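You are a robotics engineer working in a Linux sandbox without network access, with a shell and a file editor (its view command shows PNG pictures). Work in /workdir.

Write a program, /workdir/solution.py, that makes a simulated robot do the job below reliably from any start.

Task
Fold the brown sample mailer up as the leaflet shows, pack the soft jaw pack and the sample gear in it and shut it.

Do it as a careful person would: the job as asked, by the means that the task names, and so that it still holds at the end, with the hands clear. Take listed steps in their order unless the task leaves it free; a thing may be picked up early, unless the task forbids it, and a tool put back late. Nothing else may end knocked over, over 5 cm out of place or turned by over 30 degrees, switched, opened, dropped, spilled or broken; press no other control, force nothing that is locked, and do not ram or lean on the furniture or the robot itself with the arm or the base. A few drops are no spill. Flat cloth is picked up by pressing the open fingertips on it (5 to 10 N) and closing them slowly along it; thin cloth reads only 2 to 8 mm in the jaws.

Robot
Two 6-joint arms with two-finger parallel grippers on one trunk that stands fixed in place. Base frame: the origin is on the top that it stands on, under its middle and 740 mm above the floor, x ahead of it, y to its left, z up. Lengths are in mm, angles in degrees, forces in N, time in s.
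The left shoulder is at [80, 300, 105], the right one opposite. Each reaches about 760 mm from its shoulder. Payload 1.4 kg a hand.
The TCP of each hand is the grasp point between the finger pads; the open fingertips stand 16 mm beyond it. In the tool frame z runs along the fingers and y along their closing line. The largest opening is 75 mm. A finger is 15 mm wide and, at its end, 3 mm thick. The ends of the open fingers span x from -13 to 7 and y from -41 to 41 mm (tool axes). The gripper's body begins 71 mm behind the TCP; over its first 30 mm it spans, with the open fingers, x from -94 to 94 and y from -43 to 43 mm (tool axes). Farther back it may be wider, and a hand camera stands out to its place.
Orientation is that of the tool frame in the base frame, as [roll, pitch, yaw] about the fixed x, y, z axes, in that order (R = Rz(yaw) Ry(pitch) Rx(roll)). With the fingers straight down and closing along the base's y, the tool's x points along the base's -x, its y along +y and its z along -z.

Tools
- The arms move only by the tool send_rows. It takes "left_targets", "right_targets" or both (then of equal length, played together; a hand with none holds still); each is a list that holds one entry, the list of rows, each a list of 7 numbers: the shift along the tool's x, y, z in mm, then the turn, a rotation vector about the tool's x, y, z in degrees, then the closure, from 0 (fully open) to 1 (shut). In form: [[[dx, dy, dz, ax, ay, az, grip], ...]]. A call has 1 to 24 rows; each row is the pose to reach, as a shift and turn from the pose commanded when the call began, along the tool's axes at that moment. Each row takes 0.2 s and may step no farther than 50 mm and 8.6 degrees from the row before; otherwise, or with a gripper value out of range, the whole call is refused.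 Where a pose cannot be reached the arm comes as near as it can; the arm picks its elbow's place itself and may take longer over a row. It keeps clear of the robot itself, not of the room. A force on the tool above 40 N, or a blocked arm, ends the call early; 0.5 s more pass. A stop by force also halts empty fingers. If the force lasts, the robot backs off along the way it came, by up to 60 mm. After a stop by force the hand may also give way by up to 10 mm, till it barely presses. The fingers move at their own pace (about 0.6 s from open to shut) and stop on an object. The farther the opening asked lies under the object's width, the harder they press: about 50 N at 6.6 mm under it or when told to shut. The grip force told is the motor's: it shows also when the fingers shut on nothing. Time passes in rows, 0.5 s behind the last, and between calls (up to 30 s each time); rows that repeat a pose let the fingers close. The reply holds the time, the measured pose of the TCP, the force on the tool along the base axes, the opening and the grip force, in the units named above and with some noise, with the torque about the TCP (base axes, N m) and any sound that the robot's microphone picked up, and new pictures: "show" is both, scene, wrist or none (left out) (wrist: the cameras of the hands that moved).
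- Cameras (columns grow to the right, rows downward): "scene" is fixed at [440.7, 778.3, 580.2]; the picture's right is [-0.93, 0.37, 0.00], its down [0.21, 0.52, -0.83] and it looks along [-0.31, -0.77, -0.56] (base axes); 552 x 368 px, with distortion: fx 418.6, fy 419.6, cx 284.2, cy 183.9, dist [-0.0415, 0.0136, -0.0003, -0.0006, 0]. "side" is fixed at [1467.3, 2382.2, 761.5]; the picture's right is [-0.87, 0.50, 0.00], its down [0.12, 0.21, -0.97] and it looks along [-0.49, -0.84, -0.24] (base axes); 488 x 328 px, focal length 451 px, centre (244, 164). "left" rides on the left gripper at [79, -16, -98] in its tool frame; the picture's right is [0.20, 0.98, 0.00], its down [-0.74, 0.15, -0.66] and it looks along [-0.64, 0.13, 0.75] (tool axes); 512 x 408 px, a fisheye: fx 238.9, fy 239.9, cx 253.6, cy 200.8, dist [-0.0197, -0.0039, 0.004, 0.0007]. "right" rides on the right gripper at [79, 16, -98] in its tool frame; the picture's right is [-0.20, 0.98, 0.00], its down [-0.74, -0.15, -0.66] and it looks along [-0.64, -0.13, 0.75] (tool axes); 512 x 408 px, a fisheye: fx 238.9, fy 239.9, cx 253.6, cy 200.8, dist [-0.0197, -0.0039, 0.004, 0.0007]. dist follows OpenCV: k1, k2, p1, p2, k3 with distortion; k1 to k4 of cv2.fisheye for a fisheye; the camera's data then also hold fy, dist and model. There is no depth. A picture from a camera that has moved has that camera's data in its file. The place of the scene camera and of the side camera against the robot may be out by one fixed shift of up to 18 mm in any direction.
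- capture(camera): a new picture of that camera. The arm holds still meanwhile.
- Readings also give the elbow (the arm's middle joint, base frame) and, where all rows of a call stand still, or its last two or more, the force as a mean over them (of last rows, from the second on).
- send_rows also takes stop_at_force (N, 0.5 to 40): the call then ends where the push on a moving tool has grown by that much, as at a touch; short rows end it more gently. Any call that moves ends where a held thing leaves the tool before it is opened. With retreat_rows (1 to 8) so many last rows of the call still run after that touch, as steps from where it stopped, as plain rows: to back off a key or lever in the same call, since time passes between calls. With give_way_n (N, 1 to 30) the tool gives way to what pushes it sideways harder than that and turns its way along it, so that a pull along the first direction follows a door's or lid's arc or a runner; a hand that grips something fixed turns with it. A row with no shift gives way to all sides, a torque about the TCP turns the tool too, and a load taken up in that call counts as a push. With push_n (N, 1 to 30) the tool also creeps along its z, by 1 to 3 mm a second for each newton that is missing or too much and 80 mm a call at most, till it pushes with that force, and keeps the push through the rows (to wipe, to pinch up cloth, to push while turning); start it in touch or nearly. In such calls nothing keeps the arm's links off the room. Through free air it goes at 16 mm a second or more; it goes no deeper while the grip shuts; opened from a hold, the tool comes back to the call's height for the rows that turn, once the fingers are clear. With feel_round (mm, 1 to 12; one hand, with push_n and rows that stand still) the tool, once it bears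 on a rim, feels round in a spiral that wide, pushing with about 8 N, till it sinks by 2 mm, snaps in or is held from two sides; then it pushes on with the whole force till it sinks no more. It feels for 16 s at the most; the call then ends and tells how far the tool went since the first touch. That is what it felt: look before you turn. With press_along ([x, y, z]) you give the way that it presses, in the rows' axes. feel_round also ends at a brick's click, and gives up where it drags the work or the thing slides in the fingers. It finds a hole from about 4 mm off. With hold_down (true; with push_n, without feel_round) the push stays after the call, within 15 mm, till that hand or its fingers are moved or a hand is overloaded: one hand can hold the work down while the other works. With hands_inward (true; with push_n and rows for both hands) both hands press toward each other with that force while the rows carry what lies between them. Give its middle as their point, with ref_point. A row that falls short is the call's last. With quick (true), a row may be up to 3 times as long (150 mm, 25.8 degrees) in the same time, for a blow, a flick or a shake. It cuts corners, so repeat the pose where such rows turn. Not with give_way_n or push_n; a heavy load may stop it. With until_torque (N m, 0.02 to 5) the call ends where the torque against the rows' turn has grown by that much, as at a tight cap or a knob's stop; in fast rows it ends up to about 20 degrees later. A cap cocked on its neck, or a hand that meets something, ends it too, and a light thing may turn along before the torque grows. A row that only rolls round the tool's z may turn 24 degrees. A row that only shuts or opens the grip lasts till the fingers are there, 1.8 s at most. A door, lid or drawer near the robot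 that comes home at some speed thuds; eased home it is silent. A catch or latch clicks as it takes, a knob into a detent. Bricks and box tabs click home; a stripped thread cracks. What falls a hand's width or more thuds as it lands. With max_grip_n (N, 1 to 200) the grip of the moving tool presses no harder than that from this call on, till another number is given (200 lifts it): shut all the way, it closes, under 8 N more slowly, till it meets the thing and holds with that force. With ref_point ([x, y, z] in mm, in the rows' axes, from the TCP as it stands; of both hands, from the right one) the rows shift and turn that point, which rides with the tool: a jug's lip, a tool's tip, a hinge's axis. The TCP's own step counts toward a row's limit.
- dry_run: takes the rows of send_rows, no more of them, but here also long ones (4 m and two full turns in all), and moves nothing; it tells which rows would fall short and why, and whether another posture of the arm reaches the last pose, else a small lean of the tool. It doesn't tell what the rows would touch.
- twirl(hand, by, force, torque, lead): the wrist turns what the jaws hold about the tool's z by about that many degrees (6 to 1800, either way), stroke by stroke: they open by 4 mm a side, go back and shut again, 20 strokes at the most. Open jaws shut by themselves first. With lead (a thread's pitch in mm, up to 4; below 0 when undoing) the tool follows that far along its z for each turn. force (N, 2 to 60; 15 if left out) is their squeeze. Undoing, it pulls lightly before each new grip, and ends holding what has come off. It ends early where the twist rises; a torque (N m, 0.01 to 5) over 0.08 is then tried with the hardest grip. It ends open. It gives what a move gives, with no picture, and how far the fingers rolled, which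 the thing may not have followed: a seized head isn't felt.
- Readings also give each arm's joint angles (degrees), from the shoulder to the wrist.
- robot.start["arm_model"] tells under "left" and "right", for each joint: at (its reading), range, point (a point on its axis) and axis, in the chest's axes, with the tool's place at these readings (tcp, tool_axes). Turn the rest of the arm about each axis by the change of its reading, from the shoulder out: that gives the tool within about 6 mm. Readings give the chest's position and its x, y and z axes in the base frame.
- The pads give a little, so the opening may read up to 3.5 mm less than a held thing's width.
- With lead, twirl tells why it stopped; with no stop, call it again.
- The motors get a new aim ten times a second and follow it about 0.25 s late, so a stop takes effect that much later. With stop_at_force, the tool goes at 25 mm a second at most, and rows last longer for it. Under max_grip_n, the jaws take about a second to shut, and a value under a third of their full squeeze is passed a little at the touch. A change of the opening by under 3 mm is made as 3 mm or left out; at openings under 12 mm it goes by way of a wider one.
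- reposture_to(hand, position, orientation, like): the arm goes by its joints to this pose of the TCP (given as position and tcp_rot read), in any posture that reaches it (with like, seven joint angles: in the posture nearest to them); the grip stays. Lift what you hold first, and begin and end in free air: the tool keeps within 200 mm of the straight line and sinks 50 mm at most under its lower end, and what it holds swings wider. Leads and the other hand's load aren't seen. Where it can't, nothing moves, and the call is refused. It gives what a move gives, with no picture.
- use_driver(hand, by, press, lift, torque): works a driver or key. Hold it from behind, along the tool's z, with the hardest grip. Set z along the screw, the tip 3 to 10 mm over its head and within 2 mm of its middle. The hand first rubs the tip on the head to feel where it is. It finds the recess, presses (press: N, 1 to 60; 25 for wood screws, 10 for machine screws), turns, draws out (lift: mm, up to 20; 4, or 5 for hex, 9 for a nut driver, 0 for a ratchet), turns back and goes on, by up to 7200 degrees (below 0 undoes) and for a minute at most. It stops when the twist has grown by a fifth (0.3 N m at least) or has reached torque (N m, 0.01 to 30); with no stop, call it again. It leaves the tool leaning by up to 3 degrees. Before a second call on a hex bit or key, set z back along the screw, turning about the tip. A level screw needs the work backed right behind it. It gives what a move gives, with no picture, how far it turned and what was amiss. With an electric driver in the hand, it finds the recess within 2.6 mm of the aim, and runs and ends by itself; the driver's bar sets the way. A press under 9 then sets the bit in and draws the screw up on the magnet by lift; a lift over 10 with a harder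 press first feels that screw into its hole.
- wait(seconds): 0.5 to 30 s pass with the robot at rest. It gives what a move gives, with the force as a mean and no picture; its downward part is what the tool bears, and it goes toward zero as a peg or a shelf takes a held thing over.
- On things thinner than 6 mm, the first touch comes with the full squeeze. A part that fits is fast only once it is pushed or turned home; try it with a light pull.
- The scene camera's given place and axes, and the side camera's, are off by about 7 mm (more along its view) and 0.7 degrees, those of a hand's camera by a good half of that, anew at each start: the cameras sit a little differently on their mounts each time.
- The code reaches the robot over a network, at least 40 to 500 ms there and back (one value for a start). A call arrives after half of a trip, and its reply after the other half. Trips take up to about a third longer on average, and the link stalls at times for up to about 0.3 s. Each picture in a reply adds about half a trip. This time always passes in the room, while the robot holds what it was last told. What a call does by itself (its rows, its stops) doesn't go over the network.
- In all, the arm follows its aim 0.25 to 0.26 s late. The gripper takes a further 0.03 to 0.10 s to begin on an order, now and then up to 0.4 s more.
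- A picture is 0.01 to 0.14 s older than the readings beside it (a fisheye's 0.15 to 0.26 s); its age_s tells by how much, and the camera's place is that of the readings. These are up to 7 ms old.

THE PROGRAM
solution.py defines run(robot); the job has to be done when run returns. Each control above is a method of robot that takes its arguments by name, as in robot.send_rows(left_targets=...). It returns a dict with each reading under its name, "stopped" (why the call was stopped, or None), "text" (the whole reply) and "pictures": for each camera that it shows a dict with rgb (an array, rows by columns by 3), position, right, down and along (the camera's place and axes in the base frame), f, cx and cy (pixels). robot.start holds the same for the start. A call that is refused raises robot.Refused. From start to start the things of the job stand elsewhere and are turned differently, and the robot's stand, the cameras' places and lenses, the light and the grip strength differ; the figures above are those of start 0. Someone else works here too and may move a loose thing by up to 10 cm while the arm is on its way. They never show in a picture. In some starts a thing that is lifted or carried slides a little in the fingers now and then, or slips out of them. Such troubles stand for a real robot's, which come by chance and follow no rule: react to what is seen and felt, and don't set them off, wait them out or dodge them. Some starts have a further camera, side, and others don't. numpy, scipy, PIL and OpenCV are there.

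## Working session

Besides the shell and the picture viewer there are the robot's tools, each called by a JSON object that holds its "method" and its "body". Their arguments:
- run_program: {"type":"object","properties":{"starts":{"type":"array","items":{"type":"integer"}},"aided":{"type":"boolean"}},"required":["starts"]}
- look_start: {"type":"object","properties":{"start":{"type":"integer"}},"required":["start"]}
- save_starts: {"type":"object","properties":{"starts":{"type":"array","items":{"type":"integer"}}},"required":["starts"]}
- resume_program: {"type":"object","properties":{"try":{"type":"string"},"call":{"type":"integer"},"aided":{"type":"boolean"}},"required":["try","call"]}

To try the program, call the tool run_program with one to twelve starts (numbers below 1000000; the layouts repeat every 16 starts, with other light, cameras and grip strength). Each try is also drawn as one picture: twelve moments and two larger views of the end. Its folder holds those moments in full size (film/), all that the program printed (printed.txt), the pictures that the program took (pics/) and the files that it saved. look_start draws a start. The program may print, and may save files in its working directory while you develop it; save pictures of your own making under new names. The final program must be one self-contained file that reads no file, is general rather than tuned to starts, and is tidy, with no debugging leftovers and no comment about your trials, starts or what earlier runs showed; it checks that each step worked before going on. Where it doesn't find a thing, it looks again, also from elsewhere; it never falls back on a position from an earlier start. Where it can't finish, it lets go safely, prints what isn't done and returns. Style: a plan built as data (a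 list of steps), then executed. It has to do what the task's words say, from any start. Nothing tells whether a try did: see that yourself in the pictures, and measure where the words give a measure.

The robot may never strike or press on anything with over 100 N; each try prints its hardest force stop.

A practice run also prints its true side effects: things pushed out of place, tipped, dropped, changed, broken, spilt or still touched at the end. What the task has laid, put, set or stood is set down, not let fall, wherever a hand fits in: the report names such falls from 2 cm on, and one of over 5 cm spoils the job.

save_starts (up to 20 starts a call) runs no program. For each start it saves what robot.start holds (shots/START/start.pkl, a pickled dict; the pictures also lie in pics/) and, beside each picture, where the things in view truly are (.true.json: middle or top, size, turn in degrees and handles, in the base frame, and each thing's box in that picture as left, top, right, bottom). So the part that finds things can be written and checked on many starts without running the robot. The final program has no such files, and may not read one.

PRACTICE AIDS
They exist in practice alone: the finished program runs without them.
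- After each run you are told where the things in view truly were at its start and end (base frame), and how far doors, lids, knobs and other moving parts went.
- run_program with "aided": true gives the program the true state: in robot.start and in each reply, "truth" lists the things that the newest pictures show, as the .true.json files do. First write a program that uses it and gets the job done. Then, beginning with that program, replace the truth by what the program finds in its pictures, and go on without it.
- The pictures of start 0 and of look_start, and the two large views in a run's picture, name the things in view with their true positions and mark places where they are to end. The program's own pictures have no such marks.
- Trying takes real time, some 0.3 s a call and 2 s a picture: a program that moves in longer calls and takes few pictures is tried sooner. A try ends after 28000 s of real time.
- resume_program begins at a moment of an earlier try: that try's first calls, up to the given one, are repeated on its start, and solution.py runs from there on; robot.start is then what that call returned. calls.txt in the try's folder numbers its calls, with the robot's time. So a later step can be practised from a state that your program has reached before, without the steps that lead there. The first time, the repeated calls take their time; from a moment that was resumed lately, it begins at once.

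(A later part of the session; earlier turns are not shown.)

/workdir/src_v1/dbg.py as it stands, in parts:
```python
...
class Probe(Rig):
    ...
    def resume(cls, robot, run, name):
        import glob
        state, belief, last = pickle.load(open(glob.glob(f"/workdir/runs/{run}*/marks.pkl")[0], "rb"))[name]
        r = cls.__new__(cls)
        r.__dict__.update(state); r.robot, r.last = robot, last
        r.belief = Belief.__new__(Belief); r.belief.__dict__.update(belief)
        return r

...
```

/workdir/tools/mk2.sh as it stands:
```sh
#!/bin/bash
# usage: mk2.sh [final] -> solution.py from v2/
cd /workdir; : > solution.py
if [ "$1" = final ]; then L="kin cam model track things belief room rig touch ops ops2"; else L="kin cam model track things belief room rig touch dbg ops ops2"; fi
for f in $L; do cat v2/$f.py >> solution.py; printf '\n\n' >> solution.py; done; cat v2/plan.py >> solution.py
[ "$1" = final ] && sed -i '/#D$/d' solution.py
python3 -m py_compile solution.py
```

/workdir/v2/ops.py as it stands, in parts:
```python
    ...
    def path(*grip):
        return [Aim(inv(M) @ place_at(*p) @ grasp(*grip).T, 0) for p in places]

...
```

```bash
cd /workdir && cat >> v2/dbg.py <<'E'
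        say(" | ".join(BRIEF), "\n" + FULL[-2][:60] if len(FULL) > 1 else "")
        open("status.txt", "w").write("\n".join(FULL) + "\n")


say, FULL, BRIEF = print, [], []


def print(*a):
    t = " ".join(map(str, a)); FULL.append(t)
    if os.path.exists("/workdir/resume.txt") or t.startswith(("Could", "Not done", "The mailer", "real")): say(t)
    elif t.startswith("  failed"): BRIEF.append("x" + t.split()[1])
    elif "@" in t[:4]: BRIEF.append(t.split()[0])
    BRIEF.extend(re.findall(r"\d+!stopped[^\n]{0,50}", t))
E
sed -i 's/say(" | ".join(BRIEF), "\\n" + FULL\[-2\]\[:60\] if len(FULL) > 1 else "")/say(" ".join(BRIEF), "\\n" + FULL[-3][:40] if len(FULL) > 2 else "")/' v2/dbg.py; rm -f impatient; echo 6 > impatient; tools/mk2.sh; cp -r v2 /tmp/v2_085
```

```text
(no output)
```

{"method": "run_program", "body": {"starts": [5005,6001,7010,8016,9015,10010,11013,12012], "aided": true}}

```text
start 5005: the program ran to its end; ended at 881 s after 366 calls; force stops 0; side effects: none; picture: runs/085_start5005/film.png
truly, at the start (base frame, mm): brown sample mailer middle [286.0, 4.0, 2.0], turned 84.0 degrees; soft jaw pack middle [365.0, 340.0, 10.0], turned 103.0 degrees; brown sample mailer inside top [282.0, 5.0, 3.0], turned 84.0 degrees; sample gear middle [93.0, -167.0, 9.0], turned 107.0 degrees; brown sample mailer right inner wall middle [305.0, 199.0, 2.0], turned to 0.0 degrees (shut 90.0, open 0.0); brown sample mailer right wall top middle [301.0, 166.0, 2.0], turned to 0.0 degrees (shut 90.0, open 0.0); thumb nut middle [315.0, -438.0, 7.0], turned 90.0 degrees; brown sample mailer left inner wall middle [266.0, -191.0, 2.0], turned to 0.0 degrees (shut 90.0, open 0.0); brown sample mailer left front ear middle [359.0,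 -123.0, 2.0], turned to -0.0 degrees (shut 90.0, open 0.0); brown sample mailer right front ear middle [382.0, 115.0, 2.0], turned to -0.0 degrees (shut 90.0, open 0.0); brown sample mailer right outer wall middle [298.0, 133.0, 2.0], turned to -0.0 degrees (shut 90.0, open 0.0); brown sample mailer left wall top middle [270.0, -158.0, 2.0], turned to 0.0 degrees (shut 90.0, open 0.0); thumb nut middle [250.0, -438.0, 7.0], turned 90.0 degrees; brown sample mailer left outer wall middle [273.0, -124.0, 2.0], turned to -0.0 degrees (shut 90.0, open 0.0); brown sample mailer right back ear middle [212.0, 132.0, 2.0], turned to 0.0 degrees (shut 90.0, open 0.0); ribbed hand grip middle [165.0, -429.0, 24.0], turned 90.0 degrees
truly, at the end (base frame, mm): brown sample mailer middle [295.0, 1.0, 2.0], turned -90.0 degrees; soft jaw pack middle [294.0, 32.0, 13.0], turned -179.0 degrees; brown sample mailer inside top [299.0, 1.0, 3.0], turned -90.0 degrees; sample gear middle [299.0, -33.0, 12.0], turned 152.0 degrees; thumb nut middle [315.0, -438.0, 7.0], turned 90.0 degrees; thumb nut middle [250.0, -438.0, 7.0], turned 90.0 degrees; ribbed hand grip middle [165.0, -429.0, 24.0], turned 90.0 degrees; brown sample mailer left wall top middle [294.0, 96.0, 63.0], turned to 89.7 degrees (shut 90.0, open 0.0); knob holder middle [165.0, -428.0, 4.0], turned 90.0 degrees; brown sample mailer left outer wall middle [294.0, 100.0, 32.0], turned to 89.5 degrees (shut 90.0, open 0.0); brown sample mailer right wall top middle [295.0, -94.0, 63.0], turned to 88.7 degrees (shut 90.0, open 0.0); brown sample mailer left back ear middle [325.0, 96.0, 30.0], turned to 89.5 degrees (shut 90.0, open 0.0); brown sample mailer left inner wall middle [294.0, 93.0, 33.0], turned to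 89.7 degrees (shut 90.0, open 0.0); brown sample mailer left front ear middle [263.0, 96.0, 31.0], turned to 89.5 degrees (shut 90.0, open 0.0); brown sample mailer left lid wing middle [295.0, 88.0, 38.0], turned to 90.5 degrees (shut 90.0, open 0.0); brown sample mailer right outer wall middle [295.0, -97.0, 32.0], turned to 89.5 degrees (shut 90.0, open 0.0)
truly, parts that move: brown sample mailer right inner wall turns from 90 (shut) to 0 (open) degrees: 0 at the start, 0 to 105.1 on the way, 90.2 at the end; brown sample mailer right wall top turns from 90 (shut) to 0 (open) degrees: 0 at the start, -0.8 to 98.1 on the way, 88.7 at the end; brown sample mailer left inner wall turns from 90 (shut) to 0 (open) degrees: 0 at the start, 0 to 109.5 on the way, 89.7 at the end; brown sample mailer left front ear turns from 90 (shut) to 0 (open) degrees: -0 at the start, -0 to 151.8 on the way, 89.5 at the end; brown sample mailer right front ear turns from 90 (shut) to 0 (open) degrees: -0 at the start, -0 to 150.8 on the way, 89.5 at the end; brown sample mailer right outer wall turns from 90 (shut) to 0 (open) degrees: -0 at the start, -0.2 to 90.4 on the way, 89.5 at the end; brown sample mailer left wall top turns from 90 (shut) to 0 (open) degrees: 0 at the start, -0.6 to 96.2 on the way, 89.7 at the end; brown sample mailer left outer wall turns from 90 (shut) to 0 (open) degrees: -0 at the start, -0.2 to 90.4 on the way, 89.5 at the end
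The mailer is folded, packed and shut.
real 942s cpu 36s
0@26 1@28 2@43 3@53 4@68 5@89 6@115 7@142 8@153 9@174 10@194 11@231 12@255 13@274 14@295 15@311 16@327 17@344 18@366 
18@366 lid=91 tuck=88 holder [ -8.6 -96.

start 6001: the program ran to its end; ended at 853 s after 395 calls; force stops 0; side effects: none; picture: runs/085_start6001/film.png
truly, at the start (base frame, mm): brown sample mailer middle [240.0, 112.0, 2.0], turned 54.0 degrees; soft jaw pack middle [177.0, 381.0, 10.0], turned 63.0 degrees; brown sample mailer inside top [237.0, 115.0, 3.0], turned 54.0 degrees; sample gear middle [137.0, -140.0, 9.0], turned 31.0 degrees; chuck piston middle [220.0, 675.0, 19.0], turned 90.0 degrees; knurled work stop middle [210.0, 585.0, 7.0], turned 90.0 degrees; chuck cover middle [85.0, 620.0, 12.0], turned 110.0 degrees; thumb nut middle [315.0, -388.0, 7.0], turned 90.0 degrees; thumb nut middle [250.0, -388.0, 7.0], turned 90.0 degrees; saddle clamp middle [255.0, -468.0, 8.0], turned 97.0 degrees; ribbed hand grip middle [165.0, -379.0, 24.0], turned 90.0 degrees; knob holder middle [165.0, -378.0, 4.0], turned 90.0 degrees; saddle clamp middle [255.0, -543.0, 8.0], turned 85.0 degrees; half shell middle [165.0, -468.0, 8.0], turned 84.0 degrees; brown sample mailer left front ear middle [240.0, -35.0, 2.0], turned to -0.0 degrees (shut 90.0, open 0.0); brown sample mailer right lid wing middle [163.0, 302.0, 2.0], turned to 0.0 degrees (shut 90.0, open 0.0)
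truly, at the end (base frame, mm): brown sample mailer middle [287.0, -1.0, 2.0], turned -88.0 degrees; soft jaw pack middle [289.0, 31.0, 13.0], turned 2.0 degrees; brown sample mailer inside top [291.0, -1.0, 3.0], turned -88.0 degrees; sample gear middle [293.0, -37.0, 12.0], turned 86.0 degrees; thumb nut middle [315.0, -388.0, 7.0], turned 90.0 degrees; thumb nut middle [250.0, -388.0, 7.0], turned 90.0 degrees; ribbed hand grip middle [165.0, -379.0, 24.0], turned 90.0 degrees; knob holder middle [165.0, -378.0, 4.0], turned 90.0 degrees; saddle clamp middle [255.0, -468.0, 8.0], turned 97.0 degrees; brown sample mailer right wall top middle [290.0, -96.0, 63.0], turned to 87.0 degrees (shut 90.0, open 0.0); brown sample mailer left wall top middle [285.0, 94.0, 63.0], turned to 87.7 degrees (shut 90.0, open 0.0); brown sample mailer right outer wall middle [290.0, -99.0, 32.0], turned to 89.6 degrees (shut 90.0, open 0.0); brown sample mailer right front ear middle [258.0, -97.0, 31.0], turned to 89.5 degrees (shut 90.0, open 0.0); brown sample mailer right inner wall middle [290.0, -92.0, 33.0], turned to 92.3 degrees (shut 90.0, open 0.0); brown sample mailer right back ear middle [321.0, -95.0, 30.0], turned to 89.5 degrees (shut 90.0, open 0.0); brown sample mailer left outer wall middle [284.0, 98.0, 32.0], turned to 89.5 degrees (shut 90.0, open 0.0)
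truly, parts that move: brown sample mailer left front ear turns from 90 (shut) to 0 (open) degrees: -0 at the start, -0 to 154.3 on the way, 89.5 at the end; brown sample mailer right lid wing turns from 90 (shut) to 0 (open) degrees: 0 at the start, 0 to 163 on the way, 92.3 at the end; brown sample mailer right outer wall turns from 90 (shut) to 0 (open) degrees: -0 at the start, -0.2 to 90.4 on the way, 89.6 at the end; brown sample mailer right back ear turns from 90 (shut) to 0 (open) degrees: 0 at the start, -45.1 to 157.3 on the way, 89.5 at the end; brown sample mailer right wall top turns from 90 (shut) to 0 (open) degrees: 0 at the start, -0.9 to 98.1 on the way, 87 at the end; brown sample mailer right inner wall turns from 90 (shut) to 0 (open) degrees: 0 at the start, 0 to 105.8 on the way, 92.3 at the end; brown sample mailer right front ear turns from 90 (shut) to 0 (open) degrees: -0 at the start, -0 to 152.3 on the way, 89.5 at the end; brown sample mailer back wall turns from 90 (shut) to 0 (open) degrees: -0 at the start, -0 to 151.5 on the way, 91.2 at the end
The mailer is folded, packed and shut.
real 955s cpu 35s
0@26 1@41 2@56 3@68 4@83 5@104 6@130 7@158 8@169 9@189 x209 10@222 11@260 12@284 13@304 14@324 15@340 16@356 17@373 18@395 
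18@395 lid=91 tuck=88 holder [-10.  -97.

start 7010: the program ran to its end; ended at 918 s after 439 calls; force stops 1, the hardest at 40 N; side effects: none; picture: runs/085_start7010/film.png
truly, at the start (base frame, mm): brown sample mailer middle [237.0, 88.0, 2.0], turned 119.0 degrees; soft jaw pack middle [204.0, 385.0, 10.0], turned 147.0 degrees; brown sample mailer inside top [233.0, 86.0, 3.0], turned 119.0 degrees; sample gear middle [261.0, -220.0, 9.0], turned -144.0 degrees; knurled work stop middle [210.0, 585.0, 7.0], turned 90.0 degrees; thumb nut middle [315.0, -388.0, 7.0], turned 90.0 degrees; chuck cover middle [85.0, 620.0, 12.0], turned 110.0 degrees; chuck piston middle [220.0, 675.0, 19.0], turned 90.0 degrees; thumb nut middle [250.0, -388.0, 7.0], turned 90.0 degrees; saddle clamp middle [255.0, -468.0, 8.0], turned 97.0 degrees; brown sample mailer left inner wall middle [333.0, -83.0, 2.0], turned to 0.0 degrees (shut 90.0, open 0.0); ribbed hand grip middle [165.0, -379.0, 24.0], turned 90.0 degrees; knob holder middle [165.0, -378.0, 4.0], turned 90.0 degrees; brown sample mailer left wall top middle [316.0, -54.0, 2.0], turned to 0.0 degrees (shut 90.0, open 0.0); brown sample mailer right inner wall middle [141.0, 259.0, 2.0], turned to 0.0 degrees (shut 90.0, open 0.0); saddle clamp middle [255.0, -543.0, 8.0], turned 85.0 degrees
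truly, at the end (base frame, mm): brown sample mailer middle [288.0, 4.0, 2.0], turned -91.0 degrees; soft jaw pack middle [288.0, 36.0, 13.0], turned -180.0 degrees; brown sample mailer inside top [292.0, 4.0, 3.0], turned -91.0 degrees; sample gear middle [290.0, -29.0, 12.0], turned -96.0 degrees; thumb nut middle [315.0, -388.0, 7.0], turned 90.0 degrees; thumb nut middle [250.0, -388.0, 7.0], turned 90.0 degrees; ribbed hand grip middle [165.0, -379.0, 24.0], turned 90.0 degrees; knob holder middle [165.0, -378.0, 4.0], turned 90.0 degrees; saddle clamp middle [255.0, -468.0, 8.0], turned 97.0 degrees; brown sample mailer left wall top middle [290.0, 99.0, 63.0], turned to 88.8 degrees (shut 90.0, open 0.0); brown sample mailer left outer wall middle [290.0, 102.0, 32.0], turned to 89.5 degrees (shut 90.0, open 0.0); brown sample mailer right wall top middle [287.0, -92.0, 63.0], turned to 85.2 degrees (shut 90.0, open 0.0); brown sample mailer left front ear middle [258.0, 99.0, 31.0], turned to 89.5 degrees (shut 90.0, open 0.0); brown sample mailer left back ear middle [321.0, 98.0, 30.0], turned to 89.5 degrees (shut 90.0, open 0.0); brown sample mailer left inner wall middle [290.0, 95.0, 33.0], turned to 90.6 degrees (shut 90.0, open 0.0); brown sample mailer left lid wing middle [290.0, 90.0, 38.0], turned to 90.7 degrees (shut 90.0, open 0.0)
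truly, parts that move: brown sample mailer left inner wall turns from 90 (shut) to 0 (open) degrees: 0 at the start, 0 to 108.6 on the way, 90.6 at the end; brown sample mailer left wall top turns from 90 (shut) to 0 (open) degrees: 0 at the start, -1.2 to 94.9 on the way, 88.8 at the end; brown sample mailer right inner wall turns from 90 (shut) to 0 (open) degrees: 0 at the start, 0 to 110.5 on the way, 93.9 at the end; brown sample mailer right front ear turns from 90 (shut) to 0 (open) degrees: -0 at the start, -0 to 151.2 on the way, 89.5 at the end; brown sample mailer front wall turns from 90 (shut) to 0 (open) degrees: 0 at the start, 0 to 130.8 on the way, 89.2 at the end; brown sample mailer right outer wall turns from 90 (shut) to 0 (open) degrees: -0 at the start, -0.2 to 90.4 on the way, 89.6 at the end; brown sample mailer right wall top turns from 90 (shut) to 0 (open) degrees: 0 at the start, -0.5 to 97.1 on the way, 85.2 at the end; brown sample mailer right back ear turns from 90 (shut) to 0 (open) degrees: 0 at the start, -69.2 to 156.8 on the way, 89.5 at the end
Could not stand the back wall up yet: stopped in row 8 (right hand): the force on the tool passed its limit at 40 N (the readings are from after the stop); the commanded pose is now the measured one.
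The mailer is folded, packed and shut.
real 1009s cpu 46s
0@26 1@28 2@61 x72 x82 3@92 4@106 5@126 132!stopped in row 8 (right hand): the force on the tool pass 6@167 7@194 8@205 9@225 10@245 11@282 12@306 13@336 14@368 15@384 16@400 17@417 18@439 
18@439 lid=91 tuck=88 holder [ -9.6 -96.

start 8016: the program ran to its end; ended at 822 s after 365 calls; force stops 0; side effects: none; picture: runs/085_start8016/film.png
truly, at the start (base frame, mm): brown sample mailer middle [209.0, 88.0, 2.0], turned 106.0 degrees; soft jaw pack middle [246.0, 379.0, 10.0], turned -64.0 degrees; brown sample mailer inside top [206.0, 87.0, 3.0], turned 106.0 degrees; sample gear middle [109.0, -145.0, 9.0], turned -9.0 degrees; thumb nut middle [315.0, -388.0, 7.0], turned 90.0 degrees; brown sample mailer right front ear middle [258.0, 227.0, 2.0], turned to -0.0 degrees (shut 90.0, open 0.0); thumb nut middle [250.0, -388.0, 7.0], turned 90.0 degrees; brown sample mailer front wall middle [293.0, 112.0, 2.0], turned to 0.0 degrees (shut 90.0, open 0.0); saddle clamp middle [255.0, -468.0, 8.0], turned 97.0 degrees; brown sample mailer right wall top middle [164.0, 245.0, 2.0], turned to 0.0 degrees (shut 90.0, open 0.0); brown sample mailer right outer wall middle [173.0, 212.0, 2.0], turned to -0.0 degrees (shut 90.0, open 0.0); ribbed hand grip middle [165.0, -379.0, 24.0], turned 90.0 degrees; brown sample mailer left inner wall middle [264.0, -100.0, 2.0], turned to 0.0 degrees (shut 90.0, open 0.0); brown sample mailer right inner wall middle [155.0, 276.0, 2.0], turned to 0.0 degrees (shut 90.0, open 0.0); knob holder middle [165.0, -378.0, 4.0], turned 90.0 degrees; brown sample mailer left wall top middle [255.0, -68.0, 2.0], turned to 0.0 degrees (shut 90.0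, open 0.0)
truly, at the end (base frame, mm): brown sample mailer middle [291.0, -3.0, 2.0], turned -89.0 degrees; soft jaw pack middle [291.0, 29.0, 13.0], turned -176.0 degrees; sample gear middle [299.0, -38.0, 12.0], turned -1.0 degrees; thumb nut middle [315.0, -388.0, 7.0], turned 90.0 degrees; thumb nut middle [250.0, -388.0, 7.0], turned 90.0 degrees; ribbed hand grip middle [165.0, -379.0, 24.0], turned 90.0 degrees; knob holder middle [165.0, -378.0, 4.0], turned 90.0 degrees; saddle clamp middle [255.0, -468.0, 8.0], turned 97.0 degrees; brown sample mailer right wall top middle [293.0, -98.0, 63.0], turned to 85.5 degrees (shut 90.0, open 0.0); brown sample mailer left wall top middle [289.0, 93.0, 63.0], turned to 85.7 degrees (shut 90.0, open 0.0); brown sample mailer right outer wall middle [293.0, -101.0, 32.0], turned to 89.6 degrees (shut 90.0, open 0.0); brown sample mailer left outer wall middle [289.0, 96.0, 32.0], turned to 89.6 degrees (shut 90.0, open 0.0); brown sample mailer right front ear middle [261.0, -98.0, 31.0], turned to 89.5 degrees (shut 90.0, open 0.0); brown sample mailer right back ear middle [324.0, -97.0, 30.0], turned to 89.5 degrees (shut 90.0, open 0.0); brown sample mailer right inner wall middle [293.0, -94.0, 33.0], turned to 93.9 degrees (shut 90.0, open 0.0); brown sample mailer left back ear middle [320.0, 93.0, 30.0], turned to 89.5 degrees (shut 90.0, open 0.0)
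truly, parts that move: brown sample mailer right front ear turns from 90 (shut) to 0 (open) degrees: -0 at the start, -0 to 151.6 on the way, 89.5 at the end; brown sample mailer front wall turns from 90 (shut) to 0 (open) degrees: 0 at the start, 0 to 133.8 on the way, 89.2 at the end; brown sample mailer right wall top turns from 90 (shut) to 0 (open) degrees: 0 at the start, -0.4 to 95.2 on the way, 85.5 at the end; brown sample mailer right outer wall turns from 90 (shut) to 0 (open) degrees: -0 at the start, -0.2 to 90.4 on the way, 89.6 at the end; brown sample mailer left inner wall turns from 90 (shut) to 0 (open) degrees: 0 at the start, 0 to 106.5 on the way, 93.6 at the end; brown sample mailer right inner wall turns from 90 (shut) to 0 (open) degrees: 0 at the start, 0 to 105.8 on the way, 93.9 at the end; brown sample mailer left wall top turns from 90 (shut) to 0 (open) degrees: 0 at the start, -1.3 to 91.4 on the way, 85.7 at the end; brown sample mailer right back ear turns from 90 (shut) to 0 (open) degrees: 0 at the start, -29.6 to 146.9 on the way, 89.5 at the end
The mailer is folded, packed and shut.
real 913s cpu 36s
0@26 1@28 2@43 3@54 4@68 5@87 6@113 7@141 8@152 9@172 10@192 11@229 12@253 13@273 14@294 15@310 16@326 17@343 18@365 
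18@365 Merr[-9.5  2.3  0.6] tilt0 lid=91

start 9015: the program ran to its end; ended at 817 s after 376 calls; force stops 0; side effects: none; picture: runs/085_start9015/film.png
truly, at the start (base frame, mm): brown sample mailer middle [292.0, -7.0, 2.0], turned 81.0 degrees; soft jaw pack middle [275.0, 300.0, 10.0], turned -173.0 degrees; brown sample mailer inside top [288.0, -6.0, 3.0], turned 81.0 degrees; sample gear middle [257.0, -308.0, 9.0], turned -96.0 degrees; brown sample mailer right inner wall middle [321.0, 187.0, 2.0], turned to 0.0 degrees (shut 90.0, open 0.0); brown sample mailer right wall top middle [316.0, 154.0, 2.0], turned to 0.0 degrees (shut 90.0, open 0.0); brown sample mailer left front ear middle [359.0, -138.0, 2.0], turned to -0.0 degrees (shut 90.0, open 0.0); brown sample mailer left inner wall middle [263.0, -201.0, 2.0], turned to 0.0 degrees (shut 90.0, open 0.0); brown sample mailer left wall top middle [268.0, -168.0, 2.0], turned to 0.0 degrees (shut 90.0, open 0.0); brown sample mailer right outer wall middle [311.0, 121.0, 2.0], turned to -0.0 degrees (shut 90.0, open 0.0); brown sample mailer right front ear middle [395.0, 99.0, 2.0], turned to -0.0 degrees (shut 90.0, open 0.0); brown sample mailer left outer wall middle [273.0, -135.0, 2.0], turned to -0.0 degrees (shut 90.0, open 0.0); thumb nut middle [315.0, -488.0, 7.0], turned 90.0 degrees; thumb nut middle [250.0, -488.0, 7.0], turned 90.0 degrees; brown sample mailer right back ear middle [225.0, 124.0, 2.0], turned to 0.0 degrees (shut 90.0, open 0.0); knurled work stop middle [210.0, 485.0, 7.0], turned 90.0 degrees
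truly, at the end (base frame, mm): brown sample mailer middle [297.0, -2.0, 2.0], turned -90.0 degrees; sample gear middle [303.0, -37.0, 12.0], turned -37.0 degrees; brown sample mailer right wall top middle [297.0, -97.0, 63.0], turned to 88.8 degrees (shut 90.0, open 0.0); brown sample mailer left wall top middle [297.0, 93.0, 63.0], turned to 85.8 degrees (shut 90.0, open 0.0); thumb nut middle [315.0, -488.0, 7.0], turned 90.0 degrees; brown sample mailer right outer wall middle [297.0, -100.0, 32.0], turned to 89.5 degrees (shut 90.0, open 0.0); thumb nut middle [250.0, -488.0, 7.0], turned 90.0 degrees; brown sample mailer left outer wall middle [297.0, 97.0, 32.0], turned to 89.6 degrees (shut 90.0, open 0.0); brown sample mailer right back ear middle [327.0, -97.0, 30.0], turned to 89.5 degrees (shut 90.0, open 0.0); brown sample mailer right front ear middle [265.0, -97.0, 31.0], turned to 89.5 degrees (shut 90.0, open 0.0); brown sample mailer right inner wall middle [297.0, -93.0, 33.0], turned to 90.6 degrees (shut 90.0, open 0.0); brown sample mailer right lid wing middle [297.0, -89.0, 38.0], turned to 89.6 degrees (shut 90.0, open 0.0); brown sample mailer left back ear middle [328.0, 93.0, 30.0], turned to 89.5 degrees (shut 90.0, open 0.0); knurled work stop middle [210.0, 485.0, 7.0], turned 90.0 degrees; brown sample mailer left front ear middle [265.0, 93.0, 31.0], turned to 89.5 degrees (shut 90.0, open 0.0); brown sample mailer left inner wall middle [297.0, 90.0, 33.0], turned to 93.5 degrees (shut 90.0, open 0.0)
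truly, parts that move: brown sample mailer right inner wall turns from 90 (shut) to 0 (open) degrees: 0 at the start, 0 to 108.5 on the way, 90.6 at the end; brown sample mailer right wall top turns from 90 (shut) to 0 (open) degrees: 0 at the start, -0.8 to 98.3 on the way, 88.8 at the end; brown sample mailer left front ear turns from 90 (shut) to 0 (open) degrees: -0 at the start, -0 to 151.1 on the way, 89.5 at the end; brown sample mailer left inner wall turns from 90 (shut) to 0 (open) degrees: 0 at the start, 0 to 107.7 on the way, 93.5 at the end; brown sample mailer left wall top turns from 90 (shut) to 0 (open) degrees: 0 at the start, -0.7 to 89.6 on the way, 85.8 at the end; brown sample mailer right outer wall turns from 90 (shut) to 0 (open) degrees: -0 at the start, -0.2 to 90.4 on the way, 89.5 at the end; brown sample mailer right front ear turns from 90 (shut) to 0 (open) degrees: -0 at the start, -0 to 150.9 on the way, 89.5 at the end; brown sample mailer left outer wall turns from 90 (shut) to 0 (open) degrees: -0 at the start, -0.2 to 90.4 on the way, 89.6 at the end
The mailer is folded, packed and shut.
real 897s cpu 37s
0@26 1@40 2@43 3@53 4@67 5@87 6@113 7@141 8@152 x172 9@185 10@205 11@242 12@266 13@285 14@305 15@321 16@337 17@354 18@376 
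18@376 Merr[-8.6  0.   0. ] tilt0 back=9

start 10010: the program ran to its end; ended at 937 s after 365 calls; force stops 0; side effects: none; picture: runs/085_start10010/film.png
truly, at the start (base frame, mm): brown sample mailer middle [252.0, 108.0, 2.0], turned 121.0 degrees; soft jaw pack middle [298.0, 379.0, 10.0], turned -147.0 degrees; brown sample mailer inside top [248.0, 106.0, 3.0], turned 121.0 degrees; sample gear middle [145.0, -188.0, 9.0], turned -24.0 degrees; thumb nut middle [315.0, -388.0, 7.0], turned 90.0 degrees; brown sample mailer right front ear middle [263.0, 255.0, 2.0], turned to -0.0 degrees (shut 90.0, open 0.0); brown sample mailer front wall middle [326.0, 153.0, 2.0], turned to 0.0 degrees (shut 90.0, open 0.0); thumb nut middle [250.0, -388.0, 7.0], turned 90.0 degrees; saddle clamp middle [255.0, -468.0, 8.0], turned 97.0 degrees; brown sample mailer right outer wall middle [185.0, 219.0, 2.0], turned to -0.0 degrees (shut 90.0, open 0.0); brown sample mailer right wall top middle [168.0, 248.0, 2.0], turned to 0.0 degrees (shut 90.0, open 0.0); ribbed hand grip middle [165.0, -379.0, 24.0], turned 90.0 degrees; brown sample mailer left inner wall middle [353.0, -60.0, 2.0], turned to 0.0 degrees (shut 90.0, open 0.0); brown sample mailer right inner wall middle [151.0, 276.0, 2.0], turned to 0.0 degrees (shut 90.0, open 0.0); brown sample mailer left front ear middle [387.0, 50.0, 2.0], turned to -0.0 degrees (shut 90.0, open 0.0); knob holder middle [165.0, -378.0, 4.0], turned 90.0 degrees
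truly, at the end (base frame, mm): brown sample mailer middle [286.0, 5.0, 2.0], turned -89.0 degrees; soft jaw pack middle [286.0, 37.0, 13.0], turned -179.0 degrees; brown sample mailer inside top [290.0, 5.0, 3.0], turned -89.0 degrees; sample gear middle [289.0, -28.0, 12.0], turned 27.0 degrees; thumb nut middle [315.0, -388.0, 7.0], turned 90.0 degrees; thumb nut middle [250.0, -388.0, 7.0], turned 90.0 degrees; ribbed hand grip middle [165.0, -379.0, 24.0], turned 90.0 degrees; knob holder middle [165.0, -378.0, 4.0], turned 90.0 degrees; saddle clamp middle [255.0, -468.0, 8.0], turned 97.0 degrees; brown sample mailer left wall top middle [285.0, 100.0, 63.0], turned to 86.8 degrees (shut 90.0, open 0.0); brown sample mailer left outer wall middle [285.0, 103.0, 32.0], turned to 89.6 degrees (shut 90.0, open 0.0); brown sample mailer right wall top middle [287.0, -90.0, 63.0], turned to 88.7 degrees (shut 90.0, open 0.0); brown sample mailer left back ear middle [316.0, 100.0, 30.0], turned to 89.5 degrees (shut 90.0, open 0.0); brown sample mailer left inner wall middle [285.0, 96.0, 33.0], turned to 92.5 degrees (shut 90.0, open 0.0); brown sample mailer left front ear middle [253.0, 100.0, 31.0], turned to 89.5 degrees (shut 90.0, open 0.0); brown sample mailer left lid wing middle [285.0, 90.0, 38.0], turned to 93.6 degrees (shut 90.0, open 0.0)
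truly, parts that move: brown sample mailer right front ear turns from 90 (shut) to 0 (open) degrees: -0 at the start, -0.1 to 149.9 on the way, 89.5 at the end; brown sample mailer front wall turns from 90 (shut) to 0 (open) degrees: 0 at the start, 0 to 132.6 on the way, 89.2 at the end; brown sample mailer right outer wall turns from 90 (shut) to 0 (open) degrees: -0 at the start, -0.2 to 90.4 on the way, 89.5 at the end; brown sample mailer right wall top turns from 90 (shut) to 0 (open) degrees: 0 at the start, -1.1 to 96.5 on the way, 88.7 at the end; brown sample mailer left inner wall turns from 90 (shut) to 0 (open) degrees: 0 at the start, 0 to 111.2 on the way, 92.5 at the end; brown sample mailer right inner wall turns from 90 (shut) to 0 (open) degrees: 0 at the start, 0 to 108.4 on the way, 90.5 at the end; brown sample mailer left front ear turns from 90 (shut) to 0 (open) degrees: -0 at the start, -0 to 153 on the way, 89.5 at the end; brown sample mailer right back ear turns from 90 (shut) to 0 (open) degrees: 0 at the start, -58.4 to 152.5 on the way, 89.5 at the end
The mailer is folded, packed and shut.
real 1033s cpu 39s
0@26 1@28 2@43 3@55 4@69 5@89 6@115 7@143 8@154 9@174 10@194 11@231 12@255 13@274 14@294 15@310 16@326 17@343 18@365 
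18@365 lid=91 tuck=88 holder [-10.  -96.

start 11013: the program ran to its end; ended at 828 s after 376 calls; force stops 0; side effects: none; picture: runs/085_start11013/film.png
truly, at the start (base frame, mm): brown sample mailer middle [210.0, 63.0, 2.0], turned 111.0 degrees; soft jaw pack middle [283.0, 323.0, 10.0], turned -151.0 degrees; brown sample mailer inside top [207.0, 61.0, 3.0], turned 111.0 degrees; sample gear middle [297.0, -222.0, 9.0], turned 117.0 degrees; brown sample mailer right front ear middle [247.0, 206.0, 2.0], turned to -0.0 degrees (shut 90.0, open 0.0); thumb nut middle [265.0, -438.0, 7.0], turned 90.0 degrees; brown sample mailer left inner wall middle [281.0, -120.0, 2.0], turned to 0.0 degrees (shut 90.0, open 0.0); brown sample mailer front wall middle [291.0, 94.0, 2.0], turned to 0.0 degrees (shut 90.0, open 0.0); thumb nut middle [200.0, -438.0, 7.0], turned 90.0 degrees; brown sample mailer left wall top middle [269.0, -89.0, 2.0], turned to 0.0 degrees (shut 90.0, open 0.0); brown sample mailer right wall top middle [152.0, 215.0, 2.0], turned to 0.0 degrees (shut 90.0, open 0.0); brown sample mailer right outer wall middle [164.0, 183.0, 2.0], turned to -0.0 degrees (shut 90.0, open 0.0); brown sample mailer right inner wall middle [140.0, 246.0, 2.0], turned to 0.0 degrees (shut 90.0, open 0.0); brown sample mailer left outer wall middle [257.0, -57.0, 2.0], turned to -0.0 degrees (shut 90.0, open 0.0); brown sample mailer left front ear middle [333.0, -18.0, 2.0], turned to -0.0 degrees (shut 90.0, open 0.0); saddle clamp middle [205.0, -518.0, 8.0], turned 97.0 degrees
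truly, at the end (base frame, mm): brown sample mailer middle [282.0, -1.0, 2.0], turned -90.0 degrees; soft jaw pack middle [284.0, 32.0, 13.0], turned 180.0 degrees; brown sample mailer inside top [286.0, -1.0, 3.0], turned -90.0 degrees; sample gear middle [283.0, -35.0, 12.0], turned 125.0 degrees; thumb nut middle [265.0, -438.0, 7.0], turned 90.0 degrees; thumb nut middle [200.0, -438.0, 7.0], turned 90.0 degrees; brown sample mailer left wall top middle [282.0, 94.0, 62.0], turned to 92.8 degrees (shut 90.0, open 0.0); brown sample mailer right wall top middle [281.0, -96.0, 63.0], turned to 89.7 degrees (shut 90.0, open 0.0); brown sample mailer left outer wall middle [282.0, 98.0, 32.0], turned to 89.6 degrees (shut 90.0, open 0.0); brown sample mailer right outer wall middle [281.0, -99.0, 32.0], turned to 89.5 degrees (shut 90.0, open 0.0); brown sample mailer left back ear middle [313.0, 94.0, 30.0], turned to 89.5 degrees (shut 90.0, open 0.0); brown sample mailer left inner wall middle [282.0, 90.0, 32.0], turned to 86.5 degrees (shut 90.0, open 0.0); ribbed hand grip middle [115.0, -429.0, 24.0], turned 90.0 degrees; brown sample mailer left front ear middle [250.0, 94.0, 31.0], turned to 89.5 degrees (shut 90.0, open 0.0); brown sample mailer right front ear middle [249.0, -96.0, 31.0], turned to 89.5 degrees (shut 90.0, open 0.0); brown sample mailer right back ear middle [312.0, -96.0, 30.0], turned to 89.5 degrees (shut 90.0, open 0.0)
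truly, parts that move: brown sample mailer right front ear turns from 90 (shut) to 0 (open) degrees: -0 at the start, -0.1 to 150.5 on the way, 89.5 at the end; brown sample mailer left inner wall turns from 90 (shut) to 0 (open) degrees: 0 at the start, 0 to 99.3 on the way, 86.5 at the end; brown sample mailer front wall turns from 90 (shut) to 0 (open) degrees: 0 at the start, 0 to 134 on the way, 89.2 at the end; brown sample mailer left wall top turns from 90 (shut) to 0 (open) degrees: 0 at the start, -0.6 to 96 on the way, 92.8 at the end; brown sample mailer right wall top turns from 90 (shut) to 0 (open) degrees: 0 at the start, -0.8 to 96 on the way, 89.7 at the end; brown sample mailer right outer wall turns from 90 (shut) to 0 (open) degrees: -0 at the start, -0.2 to 90.4 on the way, 89.5 at the end; brown sample mailer right inner wall turns from 90 (shut) to 0 (open) degrees: 0 at the start, 0 to 102.8 on the way, 89.4 at the end; brown sample mailer left outer wall turns from 90 (shut) to 0 (open) degrees: -0 at the start, -0.2 to 90.4 on the way, 89.6 at the end
The mailer is folded, packed and shut.
real 877s cpu 37s
0@26 1@40 2@55 3@66 4@80 5@100 6@126 7@154 8@165 9@185 10@205 11@242 12@266 13@284 14@305 15@321 16@337 17@354 18@376 
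18@376 lid=91 tuck=88 holder [ -7.2 -95.

start 12012: the program ran to its end; ended at 831 s after 398 calls; force stops 0; side effects: none; picture: runs/085_start12012/film.png
truly, at the start (base frame, mm): brown sample mailer middle [242.0, 49.0, 2.0], turned 63.0 degrees; soft jaw pack middle [238.0, 337.0, 10.0], turned 59.0 degrees; brown sample mailer inside top [239.0, 51.0, 3.0], turned 63.0 degrees; sample gear middle [55.0, -159.0, 9.0], turned -108.0 degrees; brown sample mailer right inner wall middle [330.0, 225.0, 2.0], turned to 0.0 degrees (shut 90.0, open 0.0); brown sample mailer right wall top middle [315.0, 195.0, 2.0], turned to 0.0 degrees (shut 90.0, open 0.0); brown sample mailer right outer wall middle [300.0, 165.0, 2.0], turned to -0.0 degrees (shut 90.0, open 0.0); brown sample mailer right front ear middle [372.0, 118.0, 2.0], turned to -0.0 degrees (shut 90.0, open 0.0); thumb nut middle [265.0, -438.0, 7.0], turned 90.0 degrees; brown sample mailer right back ear middle [219.0, 195.0, 2.0], turned to 0.0 degrees (shut 90.0, open 0.0); thumb nut middle [200.0, -438.0, 7.0], turned 90.0 degrees; brown sample mailer left front ear middle [265.0, -96.0, 2.0], turned to -0.0 degrees (shut 90.0, open 0.0); brown sample mailer right lid wing middle [136.0, 224.0, 2.0], turned to 0.0 degrees (shut 90.0, open 0.0); saddle clamp middle [205.0, -518.0, 8.0], turned 97.0 degrees; brown sample mailer front wall middle [320.0, 10.0, 2.0], turned to 0.0 degrees (shut 90.0, open 0.0); brown sample mailer left inner wall middle [155.0, -126.0, 2.0], turned to 0.0 degrees (shut 90.0, open 0.0)
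truly, at the end (base frame, mm): brown sample mailer middle [291.0, 4.0, 2.0], turned -93.0 degrees; soft jaw pack middle [293.0, 34.0, 13.0], turned -1.0 degrees; brown sample mailer inside top [295.0, 4.0, 3.0], turned -93.0 degrees; sample gear middle [293.0, -30.0, 12.0], turned -110.0 degrees; thumb nut middle [265.0, -438.0, 7.0], turned 90.0 degrees; thumb nut middle [200.0, -438.0, 7.0], turned 90.0 degrees; brown sample mailer left wall top middle [295.0, 99.0, 63.0], turned to 84.7 degrees (shut 90.0, open 0.0); brown sample mailer left outer wall middle [295.0, 103.0, 32.0], turned to 89.6 degrees (shut 90.0, open 0.0); brown sample mailer left front ear middle [263.0, 101.0, 31.0], turned to 89.5 degrees (shut 90.0, open 0.0); brown sample mailer left inner wall middle [295.0, 95.0, 33.0], turned to 94.6 degrees (shut 90.0, open 0.0); brown sample mailer right wall top middle [286.0, -91.0, 63.0], turned to 89.1 degrees (shut 90.0, open 0.0); brown sample mailer left back ear middle [326.0, 98.0, 30.0], turned to 89.5 degrees (shut 90.0, open 0.0); brown sample mailer left lid wing middle [295.0, 91.0, 38.0], turned to 90.7 degrees (shut 90.0, open 0.0); brown sample mailer right outer wall middle [286.0, -94.0, 32.0], turned to 89.5 degrees (shut 90.0, open 0.0); brown sample mailer right back ear middle [317.0, -92.0, 30.0], turned to 89.5 degrees (shut 90.0, open 0.0); brown sample mailer right inner wall middle [287.0, -87.0, 33.0], turned to 90.3 degrees (shut 90.0, open 0.0)
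truly, parts that move: brown sample mailer right inner wall turns from 90 (shut) to 0 (open) degrees: 0 at the start, 0 to 103.7 on the way, 90.3 at the end; brown sample mailer right wall top turns from 90 (shut) to 0 (open) degrees: 0 at the start, -0.4 to 98.2 on the way, 89.1 at the end; brown sample mailer right outer wall turns from 90 (shut) to 0 (open) degrees: -0 at the start, -0.2 to 90.4 on the way, 89.5 at the end; brown sample mailer right front ear turns from 90 (shut) to 0 (open) degrees: -0 at the start, -0 to 152.9 on the way, 89.5 at the end; brown sample mailer right back ear turns from 90 (shut) to 0 (open) degrees: 0 at the start, -37.9 to 147.9 on the way, 89.5 at the end; brown sample mailer left front ear turns from 90 (shut) to 0 (open) degrees: -0 at the start, -0 to 155.2 on the way, 89.5 at the end; brown sample mailer right lid wing turns from 90 (shut) to 0 (open) degrees: 0 at the start, 0 to 164.6 on the way, 95 at the end; brown sample mailer front wall turns from 90 (shut) to 0 (open) degrees: 0 at the start, 0 to 125.5 on the way, 89.2 at the end
The mailer is folded, packed and shut.
real 893s cpu 36s
0@26 1@40 2@61 3@71 4@85 5@107 6@133 7@161 8@173 x193 9@206 10@226 11@263 12@287 13@306 14@327 15@343 16@359 17@376 18@398 
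18@398 back=91 lid=91 tuck=88 holder [ -
```

```bash
cd /workdir; ls; wc -l v2/*.py; cat tools/mk2.sh
```

```text
__pycache__
impatient
pics
runs
shots
solution.py
src
src_v1
start0
tools
v2
  127 v2/belief.py
   56 v2/cam.py
  110 v2/dbg.py
  113 v2/kin.py
   93 v2/model.py
  483 v2/ops.py
  307 v2/ops2.py
   40 v2/p1.py
   87 v2/plan.py
  212 v2/rig.py
  105 v2/room.py
   58 v2/things.py
   21 v2/touch.py
  165 v2/track.py
 1977 total
#!/bin/bash
# usage: mk2.sh [final] -> solution.py from v2/
cd /workdir; : > solution.py
if [ "$1" = final ]; then L="kin cam model track things belief room rig touch ops ops2"; else L="kin cam model track things belief room rig touch dbg ops ops2"; fi
for f in $L; do cat v2/$f.py >> solution.py; printf '\n\n' >> solution.py; done; cat v2/plan.py >> solution.py
[ "$1" = final ] && sed -i '/#D$/d' solution.py
python3 -m py_compile solution.py
```

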